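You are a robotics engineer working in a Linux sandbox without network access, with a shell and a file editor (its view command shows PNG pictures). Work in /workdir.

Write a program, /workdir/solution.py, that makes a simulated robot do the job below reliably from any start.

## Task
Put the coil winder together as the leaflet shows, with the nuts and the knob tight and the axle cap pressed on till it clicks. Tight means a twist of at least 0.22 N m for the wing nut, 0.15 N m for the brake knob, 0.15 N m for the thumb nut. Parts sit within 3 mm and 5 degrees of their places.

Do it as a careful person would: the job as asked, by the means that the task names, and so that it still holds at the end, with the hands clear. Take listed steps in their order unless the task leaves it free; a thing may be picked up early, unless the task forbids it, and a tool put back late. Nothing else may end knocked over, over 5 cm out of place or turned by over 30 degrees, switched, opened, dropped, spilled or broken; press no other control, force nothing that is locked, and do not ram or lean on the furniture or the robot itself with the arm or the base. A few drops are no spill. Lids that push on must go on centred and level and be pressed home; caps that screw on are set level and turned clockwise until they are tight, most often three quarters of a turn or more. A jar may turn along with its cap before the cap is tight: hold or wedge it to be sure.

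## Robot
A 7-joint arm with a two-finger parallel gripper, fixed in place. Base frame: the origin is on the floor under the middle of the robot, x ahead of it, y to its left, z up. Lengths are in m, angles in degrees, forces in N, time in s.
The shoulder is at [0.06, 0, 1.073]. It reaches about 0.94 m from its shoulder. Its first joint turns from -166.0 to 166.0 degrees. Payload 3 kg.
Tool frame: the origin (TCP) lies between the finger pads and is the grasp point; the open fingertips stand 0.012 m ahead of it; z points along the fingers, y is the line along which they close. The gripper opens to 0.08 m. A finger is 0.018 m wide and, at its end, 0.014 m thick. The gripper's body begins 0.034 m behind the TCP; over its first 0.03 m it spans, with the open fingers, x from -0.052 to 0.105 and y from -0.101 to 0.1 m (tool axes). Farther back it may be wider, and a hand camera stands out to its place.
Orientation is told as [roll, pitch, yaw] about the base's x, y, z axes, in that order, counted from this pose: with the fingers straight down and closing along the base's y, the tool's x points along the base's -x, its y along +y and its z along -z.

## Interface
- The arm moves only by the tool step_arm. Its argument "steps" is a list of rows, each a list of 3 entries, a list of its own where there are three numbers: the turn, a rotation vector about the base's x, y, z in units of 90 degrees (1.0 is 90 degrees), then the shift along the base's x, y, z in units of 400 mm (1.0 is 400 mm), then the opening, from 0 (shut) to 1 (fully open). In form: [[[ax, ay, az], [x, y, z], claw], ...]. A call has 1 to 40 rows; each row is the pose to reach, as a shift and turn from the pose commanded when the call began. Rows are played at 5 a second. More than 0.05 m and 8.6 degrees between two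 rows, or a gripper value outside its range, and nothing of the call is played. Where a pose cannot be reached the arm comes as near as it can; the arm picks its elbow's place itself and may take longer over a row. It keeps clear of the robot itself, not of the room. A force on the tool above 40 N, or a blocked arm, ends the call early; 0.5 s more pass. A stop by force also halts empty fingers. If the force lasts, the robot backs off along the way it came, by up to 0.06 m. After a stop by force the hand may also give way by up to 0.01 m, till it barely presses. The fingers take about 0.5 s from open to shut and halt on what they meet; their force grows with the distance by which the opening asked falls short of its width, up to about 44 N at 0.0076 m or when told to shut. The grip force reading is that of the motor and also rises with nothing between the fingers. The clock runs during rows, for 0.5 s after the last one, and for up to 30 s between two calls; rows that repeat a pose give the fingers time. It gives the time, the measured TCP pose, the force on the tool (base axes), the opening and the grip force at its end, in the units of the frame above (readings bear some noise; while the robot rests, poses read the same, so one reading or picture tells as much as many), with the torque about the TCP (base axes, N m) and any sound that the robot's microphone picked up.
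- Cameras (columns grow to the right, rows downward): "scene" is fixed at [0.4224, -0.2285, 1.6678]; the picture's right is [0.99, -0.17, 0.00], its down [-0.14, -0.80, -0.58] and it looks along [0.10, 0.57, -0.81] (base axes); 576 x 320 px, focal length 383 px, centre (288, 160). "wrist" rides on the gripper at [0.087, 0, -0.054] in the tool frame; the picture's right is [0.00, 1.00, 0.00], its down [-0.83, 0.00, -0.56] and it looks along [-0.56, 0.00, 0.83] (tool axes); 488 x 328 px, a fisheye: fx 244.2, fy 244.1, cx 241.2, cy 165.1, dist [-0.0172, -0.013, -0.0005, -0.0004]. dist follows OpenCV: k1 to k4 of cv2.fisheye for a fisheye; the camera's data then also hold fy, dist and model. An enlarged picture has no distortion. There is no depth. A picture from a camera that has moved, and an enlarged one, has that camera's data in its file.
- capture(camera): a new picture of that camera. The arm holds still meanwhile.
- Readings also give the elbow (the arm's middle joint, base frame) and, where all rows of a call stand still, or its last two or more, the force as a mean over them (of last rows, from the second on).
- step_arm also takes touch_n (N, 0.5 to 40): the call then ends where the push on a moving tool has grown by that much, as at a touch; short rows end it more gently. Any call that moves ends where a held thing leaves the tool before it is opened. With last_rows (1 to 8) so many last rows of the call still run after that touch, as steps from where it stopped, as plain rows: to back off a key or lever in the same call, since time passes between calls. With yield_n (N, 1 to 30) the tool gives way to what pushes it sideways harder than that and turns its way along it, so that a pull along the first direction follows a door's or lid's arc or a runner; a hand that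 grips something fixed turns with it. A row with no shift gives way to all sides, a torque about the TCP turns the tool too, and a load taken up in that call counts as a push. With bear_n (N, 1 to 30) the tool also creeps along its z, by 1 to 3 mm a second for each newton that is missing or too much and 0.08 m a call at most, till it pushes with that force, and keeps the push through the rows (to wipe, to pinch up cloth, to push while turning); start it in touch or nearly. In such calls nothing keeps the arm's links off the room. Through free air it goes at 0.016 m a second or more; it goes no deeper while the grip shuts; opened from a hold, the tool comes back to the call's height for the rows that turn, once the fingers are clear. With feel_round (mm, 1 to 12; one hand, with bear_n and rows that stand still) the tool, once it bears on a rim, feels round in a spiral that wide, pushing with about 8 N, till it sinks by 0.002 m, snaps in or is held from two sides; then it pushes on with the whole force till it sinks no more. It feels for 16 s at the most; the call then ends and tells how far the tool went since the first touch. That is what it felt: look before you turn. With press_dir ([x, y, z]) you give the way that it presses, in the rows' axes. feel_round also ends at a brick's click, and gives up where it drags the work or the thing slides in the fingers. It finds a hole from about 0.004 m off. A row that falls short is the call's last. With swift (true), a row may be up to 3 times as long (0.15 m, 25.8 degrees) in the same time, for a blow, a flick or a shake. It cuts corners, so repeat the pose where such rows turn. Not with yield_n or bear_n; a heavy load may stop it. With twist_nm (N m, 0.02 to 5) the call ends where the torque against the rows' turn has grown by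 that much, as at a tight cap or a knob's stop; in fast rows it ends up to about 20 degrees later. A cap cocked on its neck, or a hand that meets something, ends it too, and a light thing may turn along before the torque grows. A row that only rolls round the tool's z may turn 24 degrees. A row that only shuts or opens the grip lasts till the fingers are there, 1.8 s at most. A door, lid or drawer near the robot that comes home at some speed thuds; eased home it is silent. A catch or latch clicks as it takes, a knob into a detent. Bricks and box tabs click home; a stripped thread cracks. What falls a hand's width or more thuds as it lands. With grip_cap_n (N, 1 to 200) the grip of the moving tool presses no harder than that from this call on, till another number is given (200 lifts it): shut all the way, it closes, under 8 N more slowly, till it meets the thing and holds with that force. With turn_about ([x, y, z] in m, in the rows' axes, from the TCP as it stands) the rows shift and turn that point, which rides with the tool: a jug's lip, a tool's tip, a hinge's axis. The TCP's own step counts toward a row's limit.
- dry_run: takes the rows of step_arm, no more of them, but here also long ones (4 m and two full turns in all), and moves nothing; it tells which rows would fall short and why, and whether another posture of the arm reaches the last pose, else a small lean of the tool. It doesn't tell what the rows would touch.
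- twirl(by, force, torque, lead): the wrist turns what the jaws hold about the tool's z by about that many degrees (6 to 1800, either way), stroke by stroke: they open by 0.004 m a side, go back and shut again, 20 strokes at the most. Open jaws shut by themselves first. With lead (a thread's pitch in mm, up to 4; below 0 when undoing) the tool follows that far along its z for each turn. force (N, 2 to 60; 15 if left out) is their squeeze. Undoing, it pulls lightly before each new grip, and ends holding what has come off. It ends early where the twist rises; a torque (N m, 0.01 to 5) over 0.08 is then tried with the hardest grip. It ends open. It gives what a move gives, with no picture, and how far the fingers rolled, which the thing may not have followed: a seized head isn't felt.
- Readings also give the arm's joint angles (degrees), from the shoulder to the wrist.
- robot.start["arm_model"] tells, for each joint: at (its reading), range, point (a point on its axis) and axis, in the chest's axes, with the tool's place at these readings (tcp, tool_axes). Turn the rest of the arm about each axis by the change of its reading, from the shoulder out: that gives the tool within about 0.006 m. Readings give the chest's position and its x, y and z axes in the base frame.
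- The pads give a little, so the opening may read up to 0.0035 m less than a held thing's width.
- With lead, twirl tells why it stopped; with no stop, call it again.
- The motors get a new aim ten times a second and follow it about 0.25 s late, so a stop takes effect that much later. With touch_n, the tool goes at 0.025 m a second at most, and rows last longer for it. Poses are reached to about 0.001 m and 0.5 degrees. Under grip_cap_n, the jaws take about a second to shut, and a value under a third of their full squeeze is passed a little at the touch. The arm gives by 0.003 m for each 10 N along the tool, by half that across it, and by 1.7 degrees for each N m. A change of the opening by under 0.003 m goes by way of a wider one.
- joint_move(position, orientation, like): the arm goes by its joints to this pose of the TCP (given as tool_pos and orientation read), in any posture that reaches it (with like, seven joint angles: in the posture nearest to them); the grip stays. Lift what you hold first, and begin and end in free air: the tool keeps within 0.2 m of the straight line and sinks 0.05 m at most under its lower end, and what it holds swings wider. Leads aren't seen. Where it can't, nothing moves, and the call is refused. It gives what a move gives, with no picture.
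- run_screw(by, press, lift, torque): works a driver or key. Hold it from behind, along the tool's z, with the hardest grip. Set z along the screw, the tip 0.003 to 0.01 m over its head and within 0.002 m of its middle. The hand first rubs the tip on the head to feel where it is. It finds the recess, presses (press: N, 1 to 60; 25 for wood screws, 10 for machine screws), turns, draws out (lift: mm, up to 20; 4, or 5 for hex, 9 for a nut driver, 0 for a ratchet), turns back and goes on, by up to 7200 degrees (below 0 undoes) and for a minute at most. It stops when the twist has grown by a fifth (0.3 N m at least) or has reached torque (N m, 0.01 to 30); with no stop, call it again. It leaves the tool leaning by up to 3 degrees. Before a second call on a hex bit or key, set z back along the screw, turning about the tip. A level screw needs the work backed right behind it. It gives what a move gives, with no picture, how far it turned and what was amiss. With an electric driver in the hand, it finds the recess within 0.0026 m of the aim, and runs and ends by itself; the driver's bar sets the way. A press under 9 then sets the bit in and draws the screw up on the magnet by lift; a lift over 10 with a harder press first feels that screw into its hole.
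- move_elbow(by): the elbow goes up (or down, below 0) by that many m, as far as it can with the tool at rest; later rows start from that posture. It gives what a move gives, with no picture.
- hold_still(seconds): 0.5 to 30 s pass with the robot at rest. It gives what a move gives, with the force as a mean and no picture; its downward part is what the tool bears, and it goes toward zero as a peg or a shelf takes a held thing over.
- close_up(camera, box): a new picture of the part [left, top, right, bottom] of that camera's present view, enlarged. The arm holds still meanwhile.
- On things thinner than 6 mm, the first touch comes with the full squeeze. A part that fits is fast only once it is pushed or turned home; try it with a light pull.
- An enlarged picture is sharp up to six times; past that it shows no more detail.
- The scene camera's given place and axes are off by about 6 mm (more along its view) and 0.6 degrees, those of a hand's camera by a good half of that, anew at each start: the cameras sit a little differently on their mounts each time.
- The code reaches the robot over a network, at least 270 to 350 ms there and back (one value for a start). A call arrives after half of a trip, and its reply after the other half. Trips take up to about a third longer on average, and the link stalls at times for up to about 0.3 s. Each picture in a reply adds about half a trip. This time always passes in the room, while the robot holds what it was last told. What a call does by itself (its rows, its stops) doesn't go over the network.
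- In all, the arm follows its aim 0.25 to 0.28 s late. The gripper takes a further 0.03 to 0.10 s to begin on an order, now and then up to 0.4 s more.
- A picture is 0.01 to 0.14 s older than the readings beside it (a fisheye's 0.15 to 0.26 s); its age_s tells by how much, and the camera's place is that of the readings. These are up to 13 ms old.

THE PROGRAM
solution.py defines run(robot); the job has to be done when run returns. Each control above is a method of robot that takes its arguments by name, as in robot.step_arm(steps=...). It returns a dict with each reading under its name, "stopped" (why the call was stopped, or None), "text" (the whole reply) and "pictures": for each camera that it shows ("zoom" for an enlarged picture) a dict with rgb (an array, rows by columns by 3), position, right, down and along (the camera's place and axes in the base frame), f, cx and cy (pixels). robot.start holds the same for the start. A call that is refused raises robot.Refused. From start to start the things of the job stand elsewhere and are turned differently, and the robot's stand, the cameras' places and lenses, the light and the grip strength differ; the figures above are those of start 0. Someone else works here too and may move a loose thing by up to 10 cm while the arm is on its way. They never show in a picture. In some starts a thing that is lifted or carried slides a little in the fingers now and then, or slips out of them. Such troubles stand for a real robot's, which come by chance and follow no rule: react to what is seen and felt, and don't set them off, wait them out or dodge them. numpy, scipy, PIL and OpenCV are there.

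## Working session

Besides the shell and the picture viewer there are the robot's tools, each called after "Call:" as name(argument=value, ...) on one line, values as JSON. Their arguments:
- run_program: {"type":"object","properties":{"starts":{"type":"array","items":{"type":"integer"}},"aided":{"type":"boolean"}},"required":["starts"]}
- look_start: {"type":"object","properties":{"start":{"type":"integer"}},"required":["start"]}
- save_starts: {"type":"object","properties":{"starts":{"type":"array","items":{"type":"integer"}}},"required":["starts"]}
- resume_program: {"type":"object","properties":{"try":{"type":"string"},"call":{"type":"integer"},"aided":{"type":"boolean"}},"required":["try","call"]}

Start 0 reads:
time: 0.0
tool_pos: [0.1949, 0.3362, 1.0984]
orientation: [0.0, 0.0, 0.0]
contact_force: [0.4, 0.4, -0.1]
ft_torque: [-0.01, 0.0, 0.0]
opening: 0.0802
grip_force: 0.1
joint angles: [67.4, -34.6, 0.7, 147.7, 0.4, 66.9, 67.8]
elbow: [0.0183, -0.1033, 1.3806]
chest position: [-0.0, -0.0003, 1.0729]
chest axes: [[1.0, 0.0, 0.0], [0.0, 1.0, 0.0], [0.0, 0.0, 1.0]]
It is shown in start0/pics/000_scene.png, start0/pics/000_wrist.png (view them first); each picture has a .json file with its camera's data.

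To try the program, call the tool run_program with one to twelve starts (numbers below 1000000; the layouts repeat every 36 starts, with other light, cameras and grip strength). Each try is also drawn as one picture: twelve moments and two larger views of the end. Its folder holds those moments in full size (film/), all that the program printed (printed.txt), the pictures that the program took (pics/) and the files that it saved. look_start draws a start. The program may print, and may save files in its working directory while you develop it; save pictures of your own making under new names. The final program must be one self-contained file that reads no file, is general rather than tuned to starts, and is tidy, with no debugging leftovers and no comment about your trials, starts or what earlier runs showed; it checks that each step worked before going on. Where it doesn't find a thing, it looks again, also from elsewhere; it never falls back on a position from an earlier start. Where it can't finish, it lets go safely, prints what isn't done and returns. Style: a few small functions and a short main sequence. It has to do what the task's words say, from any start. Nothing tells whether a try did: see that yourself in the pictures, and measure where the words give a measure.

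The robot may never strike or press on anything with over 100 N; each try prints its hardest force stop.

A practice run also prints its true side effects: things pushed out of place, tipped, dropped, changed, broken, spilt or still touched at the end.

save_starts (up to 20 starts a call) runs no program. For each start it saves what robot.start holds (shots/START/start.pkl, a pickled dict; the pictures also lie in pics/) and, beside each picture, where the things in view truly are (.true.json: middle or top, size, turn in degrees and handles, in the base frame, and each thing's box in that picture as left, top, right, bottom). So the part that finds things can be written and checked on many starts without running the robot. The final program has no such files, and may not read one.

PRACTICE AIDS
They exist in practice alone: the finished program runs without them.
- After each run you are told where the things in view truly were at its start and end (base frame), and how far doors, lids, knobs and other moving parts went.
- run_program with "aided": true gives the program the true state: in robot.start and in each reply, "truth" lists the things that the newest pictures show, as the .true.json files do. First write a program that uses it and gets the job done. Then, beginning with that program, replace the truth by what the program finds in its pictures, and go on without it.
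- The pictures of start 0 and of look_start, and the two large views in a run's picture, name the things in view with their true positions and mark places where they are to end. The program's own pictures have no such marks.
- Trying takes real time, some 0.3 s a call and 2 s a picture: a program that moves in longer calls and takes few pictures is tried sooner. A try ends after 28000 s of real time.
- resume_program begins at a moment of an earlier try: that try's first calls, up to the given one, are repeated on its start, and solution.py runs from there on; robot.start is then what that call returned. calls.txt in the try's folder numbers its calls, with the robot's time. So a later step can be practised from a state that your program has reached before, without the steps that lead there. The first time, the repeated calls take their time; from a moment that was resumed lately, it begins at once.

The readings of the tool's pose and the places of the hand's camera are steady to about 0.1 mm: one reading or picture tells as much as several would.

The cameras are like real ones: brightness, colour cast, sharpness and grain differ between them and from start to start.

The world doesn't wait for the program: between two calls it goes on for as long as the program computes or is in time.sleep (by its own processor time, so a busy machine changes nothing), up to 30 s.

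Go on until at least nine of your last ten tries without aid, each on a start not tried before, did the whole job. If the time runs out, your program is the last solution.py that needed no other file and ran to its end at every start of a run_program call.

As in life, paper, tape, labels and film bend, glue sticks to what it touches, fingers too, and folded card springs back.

```bash
cd /workdir; ls -laR . | head -50; cat start0/pics/*.json; nproc; free -g
```

```text
.:
total 16
drwxr-xr-x  4 agent agent 4096 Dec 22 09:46 .
drwxr-xr-x 22 root  root  4096 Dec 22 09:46 ..
drwxr-xr-x  2 agent agent 4096 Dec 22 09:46 pics
drwxr-xr-x  3 agent agent 4096 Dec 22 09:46 start0

./pics:
total 8
drwxr-xr-x 2 agent agent 4096 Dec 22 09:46 .
drwxr-xr-x 4 agent agent 4096 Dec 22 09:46 ..

./start0:
total 12
drwxr-xr-x 3 agent agent 4096 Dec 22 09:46 .
drwxr-xr-x 4 agent agent 4096 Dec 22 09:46 ..
drwxr-xr-x 2 agent agent 4096 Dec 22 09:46 pics

./start0/pics:
total 572
drwxr-xr-x 2 agent agent   4096 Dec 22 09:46 .
drwxr-xr-x 3 agent agent   4096 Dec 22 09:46 ..
-rw-r--r-- 1 agent agent    198 Jan  1  1970 000_scene.json
-rw-r--r-- 1 agent agent 317468 Jan  1  1970 000_scene.png
-rw-r--r-- 1 agent agent    269 Jan  1  1970 000_wrist.json
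-rw-r--r-- 1 agent agent 246014 Jan  1  1970 000_wrist.png
{"position": [0.4224, -0.2285, 1.6678], "right": [0.9857, -0.1686, 0.0], "down": [-0.1372, -0.8019, -0.5815], "along": [0.098, 0.5732, -0.8135], "f": 383.2, "cx": 288.0, "cy": 160.0, "age_s": 0.101}{"position": [0.1082, 0.3351, 1.1514], "right": [-0.0002, 1.0, 0.0002], "down": [0.8258, -0.0, 0.564], "along": [0.564, 0.0003, -0.8258], "f": 244.2, "cx": 241.2, "cy": 165.1, "fy": 244.1, "dist": [-0.0172, -0.013, -0.0005, -0.0004], "model": "fisheye", "age_s": 0.247}2
               total        used        free      shared  buff/cache   available
Mem:               3           0           3           0           0           3
Swap:              0           0           0
```

View /workdir/start0/pics/000_scene.png

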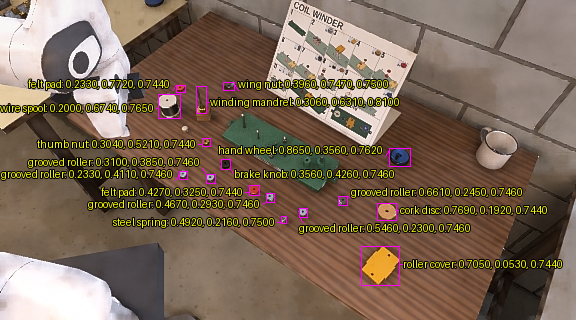

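View /workdir/start0/pics/000_wrist.png

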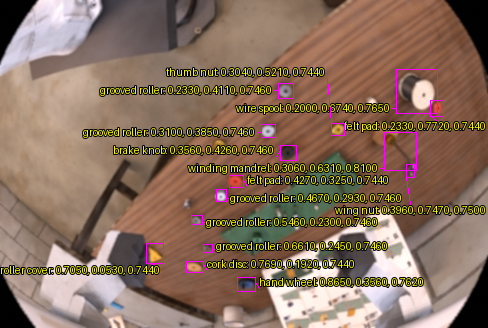

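Call:
save_starts(starts=[0,1,2,3,4,5,6,7,8,9,10,11,12,13,14,15,16,17,18,19])

```text
shots/0: start.pkl, pics/000_scene.true.json, pics/000_wrist.true.json
shots/1: start.pkl, pics/000_scene.true.json, pics/000_wrist.true.json
shots/2: start.pkl, pics/000_scene.true.json, pics/000_wrist.true.json
shots/3: start.pkl, pics/000_scene.true.json, pics/000_wrist.true.json
shots/4: start.pkl, pics/000_scene.true.json, pics/000_wrist.true.json
shots/5: start.pkl, pics/000_scene.true.json, pics/000_wrist.true.json
shots/6: start.pkl, pics/000_scene.true.json, pics/000_wrist.true.json
shots/7: start.pkl, pics/000_scene.true.json, pics/000_wrist.true.json
shots/8: start.pkl, pics/000_scene.true.json, pics/000_wrist.true.json
shots/9: start.pkl, pics/000_scene.true.json, pics/000_wrist.true.json
shots/10: start.pkl, pics/000_scene.true.json, pics/000_wrist.true.json
shots/11: start.pkl, pics/000_scene.true.json, pics/000_wrist.true.json
shots/12: start.pkl, pics/000_scene.true.json, pics/000_wrist.true.json
shots/13: start.pkl, pics/000_scene.true.json, pics/000_wrist.true.json
shots/14: start.pkl, pics/000_scene.true.json, pics/000_wrist.true.json
shots/15: start.pkl, pics/000_scene.true.json, pics/000_wrist.true.json
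shots/16: start.pkl, pics/000_scene.true.json, pics/000_wrist.true.json
shots/17: start.pkl, pics/000_scene.true.json, pics/000_wrist.true.json
shots/18: start.pkl, pics/000_scene.true.json, pics/000_wrist.true.json
shots/19: start.pkl, pics/000_scene.true.json, pics/000_wrist.true.json
```

```bash
cd /workdir; cat > solution.py <<'E'
import numpy as np, pickle
from PIL import Image
def run(robot):
    s=robot.start
    print({k:v for k,v in s.items() if k not in('pictures',)})
    for i,b in enumerate([[260,0,420,145],[270,0,360,70],[330,10,420,80],[260,50,350,120],[320,70,410,145],[215,105,345,200],[150,75,245,150]]):
        r=robot.close_up(camera='scene',box=b)
        print(r['text'])
        print({k:(v if k!='rgb' else v.shape) for k,v in r['pictures']['zoom'].items()})
E
```

```text
(no output)
```

Call:
run_program(starts=[0], aided=true)

```text
start 0: the program ran to its end; ended at 3 s after 7 calls; force stops 0; side effects: none; picture: runs/002_start0/film.png
truly, at the start (base frame, m): cork disc middle [0.769, 0.192, 0.744], turned -3.0 degrees; wire spool middle [0.2, 0.674, 0.765], turned -158.0 degrees; felt pad middle [0.233, 0.772, 0.744], turned 19.0 degrees; felt pad middle [0.427, 0.325, 0.744], turned -138.0 degrees; steel spring middle [0.492, 0.216, 0.75], turned -8.0 degrees; grooved roller middle [0.31, 0.385, 0.746], turned -55.0 degrees; grooved roller middle [0.467, 0.293, 0.746], turned 13.0 degrees; grooved roller middle [0.233, 0.411, 0.746], turned -159.0 degrees; grooved roller middle [0.661, 0.245, 0.746], turned -80.0 degrees; grooved roller middle [0.546, 0.23, 0.746], turned -166.0 degrees; roller cover middle [0.705, 0.053, 0.744], turned 125.0 degrees; hand wheel middle [0.865, 0.356, 0.762], turned -147.0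 degrees; winding mandrel middle [0.306, 0.631, 0.81], turned -11.0 degrees; wing nut middle [0.396, 0.747, 0.75], turned 21.0 degrees; brake knob middle [0.356, 0.426, 0.746], turned -101.0 degrees; thumb nut middle [0.304, 0.521, 0.744], turned -91.0 degrees
truly, at the end (base frame, m): cork disc middle [0.769, 0.192, 0.744], turned -3.0 degrees; wire spool middle [0.2, 0.674, 0.765], turned -158.0 degrees; felt pad middle [0.233, 0.772, 0.744], turned 19.0 degrees; felt pad middle [0.427, 0.325, 0.744], turned -138.0 degrees; steel spring middle [0.492, 0.216, 0.75], turned -8.0 degrees; grooved roller middle [0.31, 0.385, 0.746], turned -55.0 degrees; grooved roller middle [0.467, 0.293, 0.746], turned 13.0 degrees; grooved roller middle [0.233, 0.411, 0.746], turned -159.0 degrees; grooved roller middle [0.661, 0.245, 0.746], turned -80.0 degrees; grooved roller middle [0.546, 0.23, 0.746], turned -166.0 degrees; roller cover middle [0.705, 0.053, 0.744], turned 125.0 degrees; hand wheel middle [0.865, 0.356, 0.762], turned -147.0 degrees; winding mandrel middle [0.306, 0.631, 0.81], turned -11.0 degrees; wing nut middle [0.396, 0.747, 0.75], turned 21.0 degrees; brake knob middle [0.356, 0.426, 0.746], turned -101.0 degrees; thumb nut middle [0.304, 0.521, 0.744], turned -91.0 degrees
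'axis': [[0.0, 0.0, 1.0], [-0.923, 0.3848, 0.0], [-0.2184, -0.5238, 0.8234], [-0.9267, 0.3758, -0.0067], [0.3481, 0.8514, -0.3923], [-0.9256, 0.3784, 0.0], [-0.0001, -0.0001, -1.0]], 'slides': [False, False, False, False, False, False, False], 'tcp': [0.1949, 0.3361, 0.0252], 'tool_axes': [[-1.0, 0.0, 0.0001], [0.0, 1.0, -0.0001], [-0.0001, -0.0001, -1.0]]}}
2.21 times; it has an f, cx and cy of its own
{'position': array([ 0.4224, -0.2285,  1.6678]), 'right': array([ 0.9857, -0.1686,  0.    ]), 'down': array([-0.1372, -0.8019, -0.5815]), 'along': array([ 0.098 ,  0.5732, -0.8135]), 'f': 845.7, 'cx': 173.2, 'cy': 353.1, 'age_s': 0.094, 'rgb': (320, 576, 3)}
4.57 times; it has an f, cx and cy of its own
{'position': array([ 0.4224, -0.2285,  1.6678]), 'right': array([ 0.9857, -0.1686,  0.    ]), 'down': array([-0.1372, -0.8019, -0.5815]), 'along': array([ 0.098 ,  0.5732, -0.8135]), 'f': 1751.8, 'cx': 164.6, 'cy': 731.4, 'age_s': 0.091, 'rgb': (320, 576, 3)}
4.57 times; it has an f, cx and cy of its own
{'position': array([ 0.4224, -0.2285,  1.6678]), 'right': array([ 0.9857, -0.1686,  0.    ]), 'down': array([-0.1372, -0.8019, -0.5815]), 'along': array([ 0.098 ,  0.5732, -0.8135]), 'f': 1751.8, 'cx': -109.7, 'cy': 685.7, 'age_s': 0.087, 'rgb': (320, 576, 3)}
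4.57 times; it has an f, cx and cy of its own
{'position': array([ 0.4224, -0.2285,  1.6678]), 'right': array([ 0.9857, -0.1686,  0.    ]), 'down': array([-0.1372, -0.8019, -0.5815]), 'along': array([ 0.098 ,  0.5732, -0.8135]), 'f': 1751.8, 'cx': 210.3, 'cy': 502.9, 'age_s': 0.104, 'rgb': (320, 576, 3)}
4.27 times; it has an f, cx and cy of its own
{'position': array([ 0.4224, -0.2285,  1.6678]), 'right': array([ 0.9857, -0.1686,  0.    ]), 'down': array([-0.1372, -0.8019, -0.5815]), 'along': array([ 0.098 ,  0.5732, -0.8135]), 'f': 1635.0, 'cx': -40.5, 'cy': 384.0, 'age_s': 0.1, 'rgb': (320, 576, 3)}
3.37 times; it has an f, cx and cy of its own
{'position': array([ 0.4224, -0.2285,  1.6678]), 'right': array([ 0.9857, -0.1686,  0.    ]), 'down': array([-0.1372, -0.8019, -0.5815]), 'along': array([ 0.098 ,  0.5732, -0.8135]), 'f': 1290.8, 'cx': 314.9, 'cy': 185.3, 'age_s': 0.103, 'rgb': (320, 576, 3)}
4.27 times; it has an f, cx and cy of its own
{'position': array([ 0.4224, -0.2285,  1.6678]), 'right': array([ 0.9857, -0.1686,  0.    ]), 'down': array([-0.1372, -0.8019, -0.5815]), 'along': array([ 0.098 ,  0.5732, -0.8135]), 'f': 1635.0, 'cx': 674.1, 'cy': 362.7, 'age_s': 0.11, 'rgb': (320, 576, 3)}
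```

```bash
cd /workdir; ls -R runs | head -50; cat runs/002_start0/printed.txt | head -c 9000; echo; cat shots/0/pics/000_scene.true.json
```

```text
runs:
002_start0

runs/002_start0:
calls.txt
film
film.png
pics
printed.txt
solution.py

runs/002_start0/film:
00_0s.png
01_0s.png
02_0s.png
03_0s.png
04_0s.png
05_0s.png
06_3s.png
07_3s.png
08_3s.png
09_3s.png
10_3s.png
11_3s.png

runs/002_start0/pics:
000_scene.json
000_scene.png
000_wrist.json
000_wrist.png
001_zoom.json
001_zoom.png
002_zoom.json
002_zoom.png
003_zoom.json
003_zoom.png
004_zoom.json
004_zoom.png
005_zoom.json
005_zoom.png
006_zoom.json
006_zoom.png
007_zoom.json
007_zoom.png
{'stopped': None, 'text': 'time: 0.0\ntool_pos: [0.1949, 0.3362, 1.0984]\norientation: [0.0, 0.0, 0.0]\ncontact_force: [0.4, 0.4, -0.1]\nft_torque: [-0.01, 0.0, 0.0]\nopening: 0.0802\ngrip_force: 0.1\njoint angles: [67.4, -34.6, 0.7, 147.7, 0.4, 66.9, 67.8]\nelbow: [0.0183, -0.1033, 1.3806]\nchest position: [-0.0, -0.0003, 1.0729]\nchest axes: [[1.0, 0.0, 0.0], [0.0, 1.0, 0.0], [0.0, 0.0, 1.0]]', 'time': 0.0, 'tool_pos': [0.1949, 0.3362, 1.0984], 'orientation': [0.0, 0.0, 0.0], 'contact_force': [0.4, 0.4, -0.1], 'ft_torque': [-0.01, 0.0, 0.0], 'opening': 0.0802, 'grip_force': 0.1, 'joint angles': [67.4, -34.6, 0.7, 147.7, 0.4, 66.9, 67.8], 'elbow': [0.0183, -0.1033, 1.3806], 'chest position': [-0.0, -0.0003, 1.0729], 'chest axes': [[1.0, 0.0, 0.0], [0.0, 1.0, 0.0], [0.0, 0.0, 1.0]], 'truth': [{'name': 'cork disc', 'centre': [0.769, 0.192, 0.744], 'size': [0.048, 0.048, 0.008], 'yaw': -3.0, 'tilt': 0, 'foot_top_z': [0.74, 0.748]}, {'name': 'wire spool', 'centre': [0.2, 0.674, 0.765], 'size': [0.058, 0.058, 0.05], 'yaw': -158.0, 'tilt': 0, 'foot_top_z': [0.74, 0.79]}, {'name': 'felt pad', 'centre': [0.233, 0.772, 0.744], 'size': [0.028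, 0.028, 0.008], 'yaw': 19.0, 'tilt': 0, 'foot_top_z': [0.74, 0.748]}, {'name': 'felt pad', 'centre': [0.427, 0.325, 0.744], 'size': [0.028, 0.028, 0.008], 'yaw': -138.0, 'tilt': 0, 'foot_top_z': [0.74, 0.748]}, {'name': 'steel spring', 'centre': [0.492, 0.216, 0.75], 'size': [0.012, 0.012, 0.02], 'yaw': -8.0, 'tilt': 0, 'foot_top_z': [0.74, 0.76]}, {'name': 'grooved roller', 'centre': [0.31, 0.385, 0.746], 'size': [0.022, 0.022, 0.012], 'yaw': -55.0, 'tilt': 0, 'foot_top_z': [0.74, 0.752]}, {'name': 'grooved roller', 'centre': [0.467, 0.293, 0.746], 'size': [0.022, 0.022, 0.012], 'yaw': 13.0, 'tilt': 0, 'foot_top_z': [0.74, 0.752]}, {'name': 'grooved roller', 'centre': [0.233, 0.411, 0.746], 'size': [0.022, 0.022, 0.012], 'yaw': -159.0, 'tilt': 0, 'foot_top_z': [0.74, 0.752]}, {'name': 'grooved roller', 'centre': [0.661, 0.245, 0.746], 'size': [0.022, 0.022, 0.012], 'yaw': -80.0, 'tilt': 0, 'foot_top_z': [0.74, 0.752]}, {'name': 'grooved roller', 'centre': [0.546, 0.23, 0.746], 'size': [0.022, 0.022, 0.012], 'yaw': -166.0, 'tilt': 0, 'foot_top_z': [0.74, 0.752]}, {'name': 'roller cover', 'centre': [0.705, 0.053, 0.744], 'size': [0.059, 0.086, 0.008], 'yaw': 125.0, 'tilt': 0, 'foot_top_z': [0.74, 0.748]}, {'name': 'hand wheel', 'centre': [0.865, 0.356, 0.762], 'size': [0.058, 0.058, 0.044], 'yaw': -147.0, 'tilt': 0, 'foot_top_z': [0.74, 0.784]}, {'name': 'winding mandrel', 'centre': [0.306, 0.631, 0.81], 'size': [0.021, 0.021, 0.124], 'yaw': -11.0, 'tilt': 0, 'foot_top_z': [0.748, 0.872]}, {'name': 'wing nut', 'centre': [0.396, 0.747, 0.75], 'size': [0.042, 0.018, 0.02], 'yaw': 21.0, 'tilt': 0, 'foot_top_z': [0.74, 0.76]}, {'name': 'brake knob', 'centre': [0.356, 0.426, 0.746], 'size': [0.028, 0.028, 0.012], 'yaw': -101.0, 'tilt': 0, 'foot_top_z': [0.74, 0.752]}, {'name':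 'thumb nut', 'centre': [0.304, 0.521, 0.744], 'size': [0.023, 0.023, 0.009], 'yaw': -91.0, 'tilt': 0, 'foot_top_z': [0.74, 0.749]}], 'arm_model': {'at': [67.37, -34.57, 0.68, 147.67, 0.42, 66.91, 67.76], 'range': [[-164.0, 164.0], [-99.0, 99.0], [-164.0, 164.0], [6.0, 174.0], [-164.0, 164.0], [-33.0, 179.0], [-209.0, 119.0]], 'point': [[0.06, 0.0, 0.0], [0.06, 0.0, 0.0], [-0.009, -0.1655, 0.2602], [0.0162, -0.1024, 0.307], [0.1616, 0.2547, 0.2323], [0.1616, 0.2547, 0.2323], [0.1949, 0.3361, 0.1252]], 'axis': [[0.0, 0.0, 1.0], [-0.923, 0.3848, 0.0], [-0.2184, -0.5238, 0.8234], [-0.9267, 0.3758, -0.0067], [0.3481, 0.8514, -0.3923], [-0.9256, 0.3784, 0.0], [-0.0001, -0.0001, -1.0]], 'slides': [False, False, False, False, False, False, False], 'tcp': [0.1949, 0.3361, 0.0252], 'tool_axes': [[-1.0, 0.0, 0.0001], [0.0, 1.0, -0.0001], [-0.0001, -0.0001, -1.0]]}}
2.21 times; it has an f, cx and cy of its own
{'position': array([ 0.4224, -0.2285,  1.6678]), 'right': array([ 0.9857, -0.1686,  0.    ]), 'down': array([-0.1372, -0.8019, -0.5815]), 'along': array([ 0.098 ,  0.5732, -0.8135]), 'f': 845.7, 'cx': 173.2, 'cy': 353.1, 'age_s': 0.094, 'rgb': (320, 576, 3)}
4.57 times; it has an f, cx and cy of its own
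{'position': array([ 0.4224, -0.2285,  1.6678]), 'right': array([ 0.9857, -0.1686,  0.    ]), 'down': array([-0.1372, -0.8019, -0.5815]), 'along': array([ 0.098 ,  0.5732, -0.8135]), 'f': 1751.8, 'cx': 164.6, 'cy': 731.4, 'age_s': 0.091, 'rgb': (320, 576, 3)}
4.57 times; it has an f, cx and cy of its own
{'position': array([ 0.4224, -0.2285,  1.6678]), 'right': array([ 0.9857, -0.1686,  0.    ]), 'down': array([-0.1372, -0.8019, -0.5815]), 'along': array([ 0.098 ,  0.5732, -0.8135]), 'f': 1751.8, 'cx': -109.7, 'cy': 685.7, 'age_s': 0.087, 'rgb': (320, 576, 3)}
4.57 times; it has an f, cx and cy of its own
{'position': array([ 0.4224, -0.2285,  1.6678]), 'right': array([ 0.9857, -0.1686,  0.    ]), 'down': array([-0.1372, -0.8019, -0.5815]), 'along': array([ 0.098 ,  0.5732, -0.8135]), 'f': 1751.8, 'cx': 210.3, 'cy': 502.9, 'age_s': 0.104, 'rgb': (320, 576, 3)}
4.27 times; it has an f, cx and cy of its own
{'position': array([ 0.4224, -0.2285,  1.6678]), 'right': array([ 0.9857, -0.1686,  0.    ]), 'down': array([-0.1372, -0.8019, -0.5815]), 'along': array([ 0.098 ,  0.5732, -0.8135]), 'f': 1635.0, 'cx': -40.5, 'cy': 384.0, 'age_s': 0.1, 'rgb': (320, 576, 3)}
3.37 times; it has an f, cx and cy of its own
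{'position': array([ 0.4224, -0.2285,  1.6678]), 'right': array([ 0.9857, -0.1686,  0.    ]), 'down': array([-0.1372, -0.8019, -0.5815]), 'along': array([ 0.098 ,  0.5732, -0.8135]), 'f': 1290.8, 'cx': 314.9, 'cy': 185.3, 'age_s': 0.103, 'rgb': (320, 576, 3)}
4.27 times; it has an f, cx and cy of its own
{'position': array([ 0.4224, -0.2285,  1.6678]), 'right': array([ 0.9857, -0.1686,  0.    ]), 'down': array([-0.1372, -0.8019, -0.5815]), 'along': array([ 0.098 ,  0.5732, -0.8135]), 'f': 1635.0, 'cx': 674.1, 'cy': 362.7, 'age_s': 0.11, 'rgb': (320, 576, 3)}

{"time_s": 0.0, "things": [{"name": "cork disc", "centre": [0.769, 0.192, 0.744], "size": [0.048, 0.048, 0.008], "yaw": -3.0, "tilt": 0, "foot_top_z": [0.74, 0.748], "box": [377, 203, 396, 220]}, {"name": "wire spool", "centre": [0.2, 0.674, 0.765], "size": [0.058, 0.058, 0.05], "yaw": -158.0, "tilt": 0, "foot_top_z": [0.74, 0.79], "box": [158, 94, 180, 118]}, {"name": "felt pad", "centre": [0.233, 0.772, 0.744], "size": [0.028, 0.028, 0.008], "yaw": 19.0, "tilt": 0, "foot_top_z": [0.74, 0.748], "box": [176, 85, 185, 92]}, {"name": "felt pad", "centre": [0.427, 0.325, 0.744], "size": [0.028, 0.028, 0.008], "yaw": -138.0, "tilt": 0, "foot_top_z": [0.74, 0.748], "box": [249, 185, 259, 195]}, {"name": "steel spring", "centre": [0.492, 0.216, 0.75], "size": [0.012, 0.012, 0.02], "yaw": -8.0, "tilt": 0, "foot_top_z": [0.74, 0.76], "box": [281, 216, 286, 223]}, {"name": "grooved roller", "centre": [0.31, 0.385, 0.746], "size": [0.022, 0.022, 0.012], "yaw": -55.0, "tilt": 0, "foot_top_z": [0.74, 0.752], "box": [206, 174, 215, 183]}, {"name": "grooved roller", "centre": [0.467, 0.293, 0.746], "size": [0.022, 0.022, 0.012], "yaw": 13.0, "tilt": 0, "foot_top_z": [0.74, 0.752], "box": [266, 193, 274, 202]}, {"name": "grooved roller",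 "centre": [0.233, 0.411, 0.746], "size": [0.022, 0.022, 0.012], "yaw": -159.0, "tilt": 0, "foot_top_z": [0.74, 0.752], "box": [179, 171, 187, 179]}, {"name": "grooved roller", "centre": [0.661, 0.245, 0.746], "size": [0.022, 0.022, 0.012], "yaw": -80.0, "tilt": 0, "foot_top_z": [0.74, 0.752], "box": [338, 196, 347, 205]}, {"name": "grooved roller", "centre": [0.546, 0.23, 0.746], "size": [0.022, 0.022, 0.012], "yaw": -166.0, "tilt": 0, "foot_top_z": [0.74, 0.752], "box": [299, 208, 307, 217]}, {"name": "roller cover", "centre": [0.705, 0.053, 0.744], "size": [0.059, 0.086, 0.008], "yaw": 125.0, "tilt": 0, "foot_top_z": [0.74, 0.748], "box": [361, 246, 399, 285]}, {"name": "hand wheel", "centre": [0.865, 0.356, 0.762], "size": [0.058, 0.058, 0.044], "yaw": -147.0, "tilt": 0, "foot_top_z": [0.74, 0.784], "box": [389, 148, 410, 166]}, {"name": "winding mandrel", "centre": [0.306, 0.631, 0.81], "size": [0.021, 0.021, 0.124], "yaw": -11.0, "tilt": 0, "foot_top_z": [0.748, 0.872], "box": [196, 86, 206, 113]}, {"name": "wing nut", "centre": [0.396, 0.747, 0.75], "size": [0.042, 0.018, 0.02], "yaw": 21.0, "tilt": 0, "foot_top_z": [0.74, 0.76], "box": [223, 82, 234, 90]}, {"name": "brake knob", "centre": [0.356, 0.426, 0.746], "size": [0.028, 0.028, 0.012], "yaw": -101.0, "tilt": 0, "foot_top_z": [0.74, 0.752], "box": [221, 159, 230, 169]}, {"name": "thumb nut", "centre": [0.304, 0.521, 0.744], "size": [0.023, 0.023, 0.009], "yaw": -91.0, "tilt": 0, "foot_top_z": [0.74, 0.749], "box": [202, 138, 210, 146]}]}
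```

```bash
cd /workdir; cat > mont.py <<'E'
import sys
from PIL import Image
def mont(files,out,cols=2,scale=1.0):
    ims=[Image.open(f).convert('RGB') for f in files]
    ims=[i.resize((int(i.width*scale),int(i.height*scale)),Image.LANCZOS) for i in ims]
    w=max(i.width for i in ims);h=max(i.height for i in ims)
    rows=(len(ims)+cols-1)//cols
    M=Image.new('RGB',(w*cols,h*rows))
    for k,i in enumerate(ims): M.paste(i,((k%cols)*w,(k//cols)*h))
    M.save(out)
if __name__=='__main__':
    mont(sys.argv[4:],sys.argv[1],int(sys.argv[2]),float(sys.argv[3]))
E
mkdir -p v; python3 mont.py v/a.png 2 1.5 runs/002_start0/pics/00[1-7]_zoom.png
```

```text
(no output)
```

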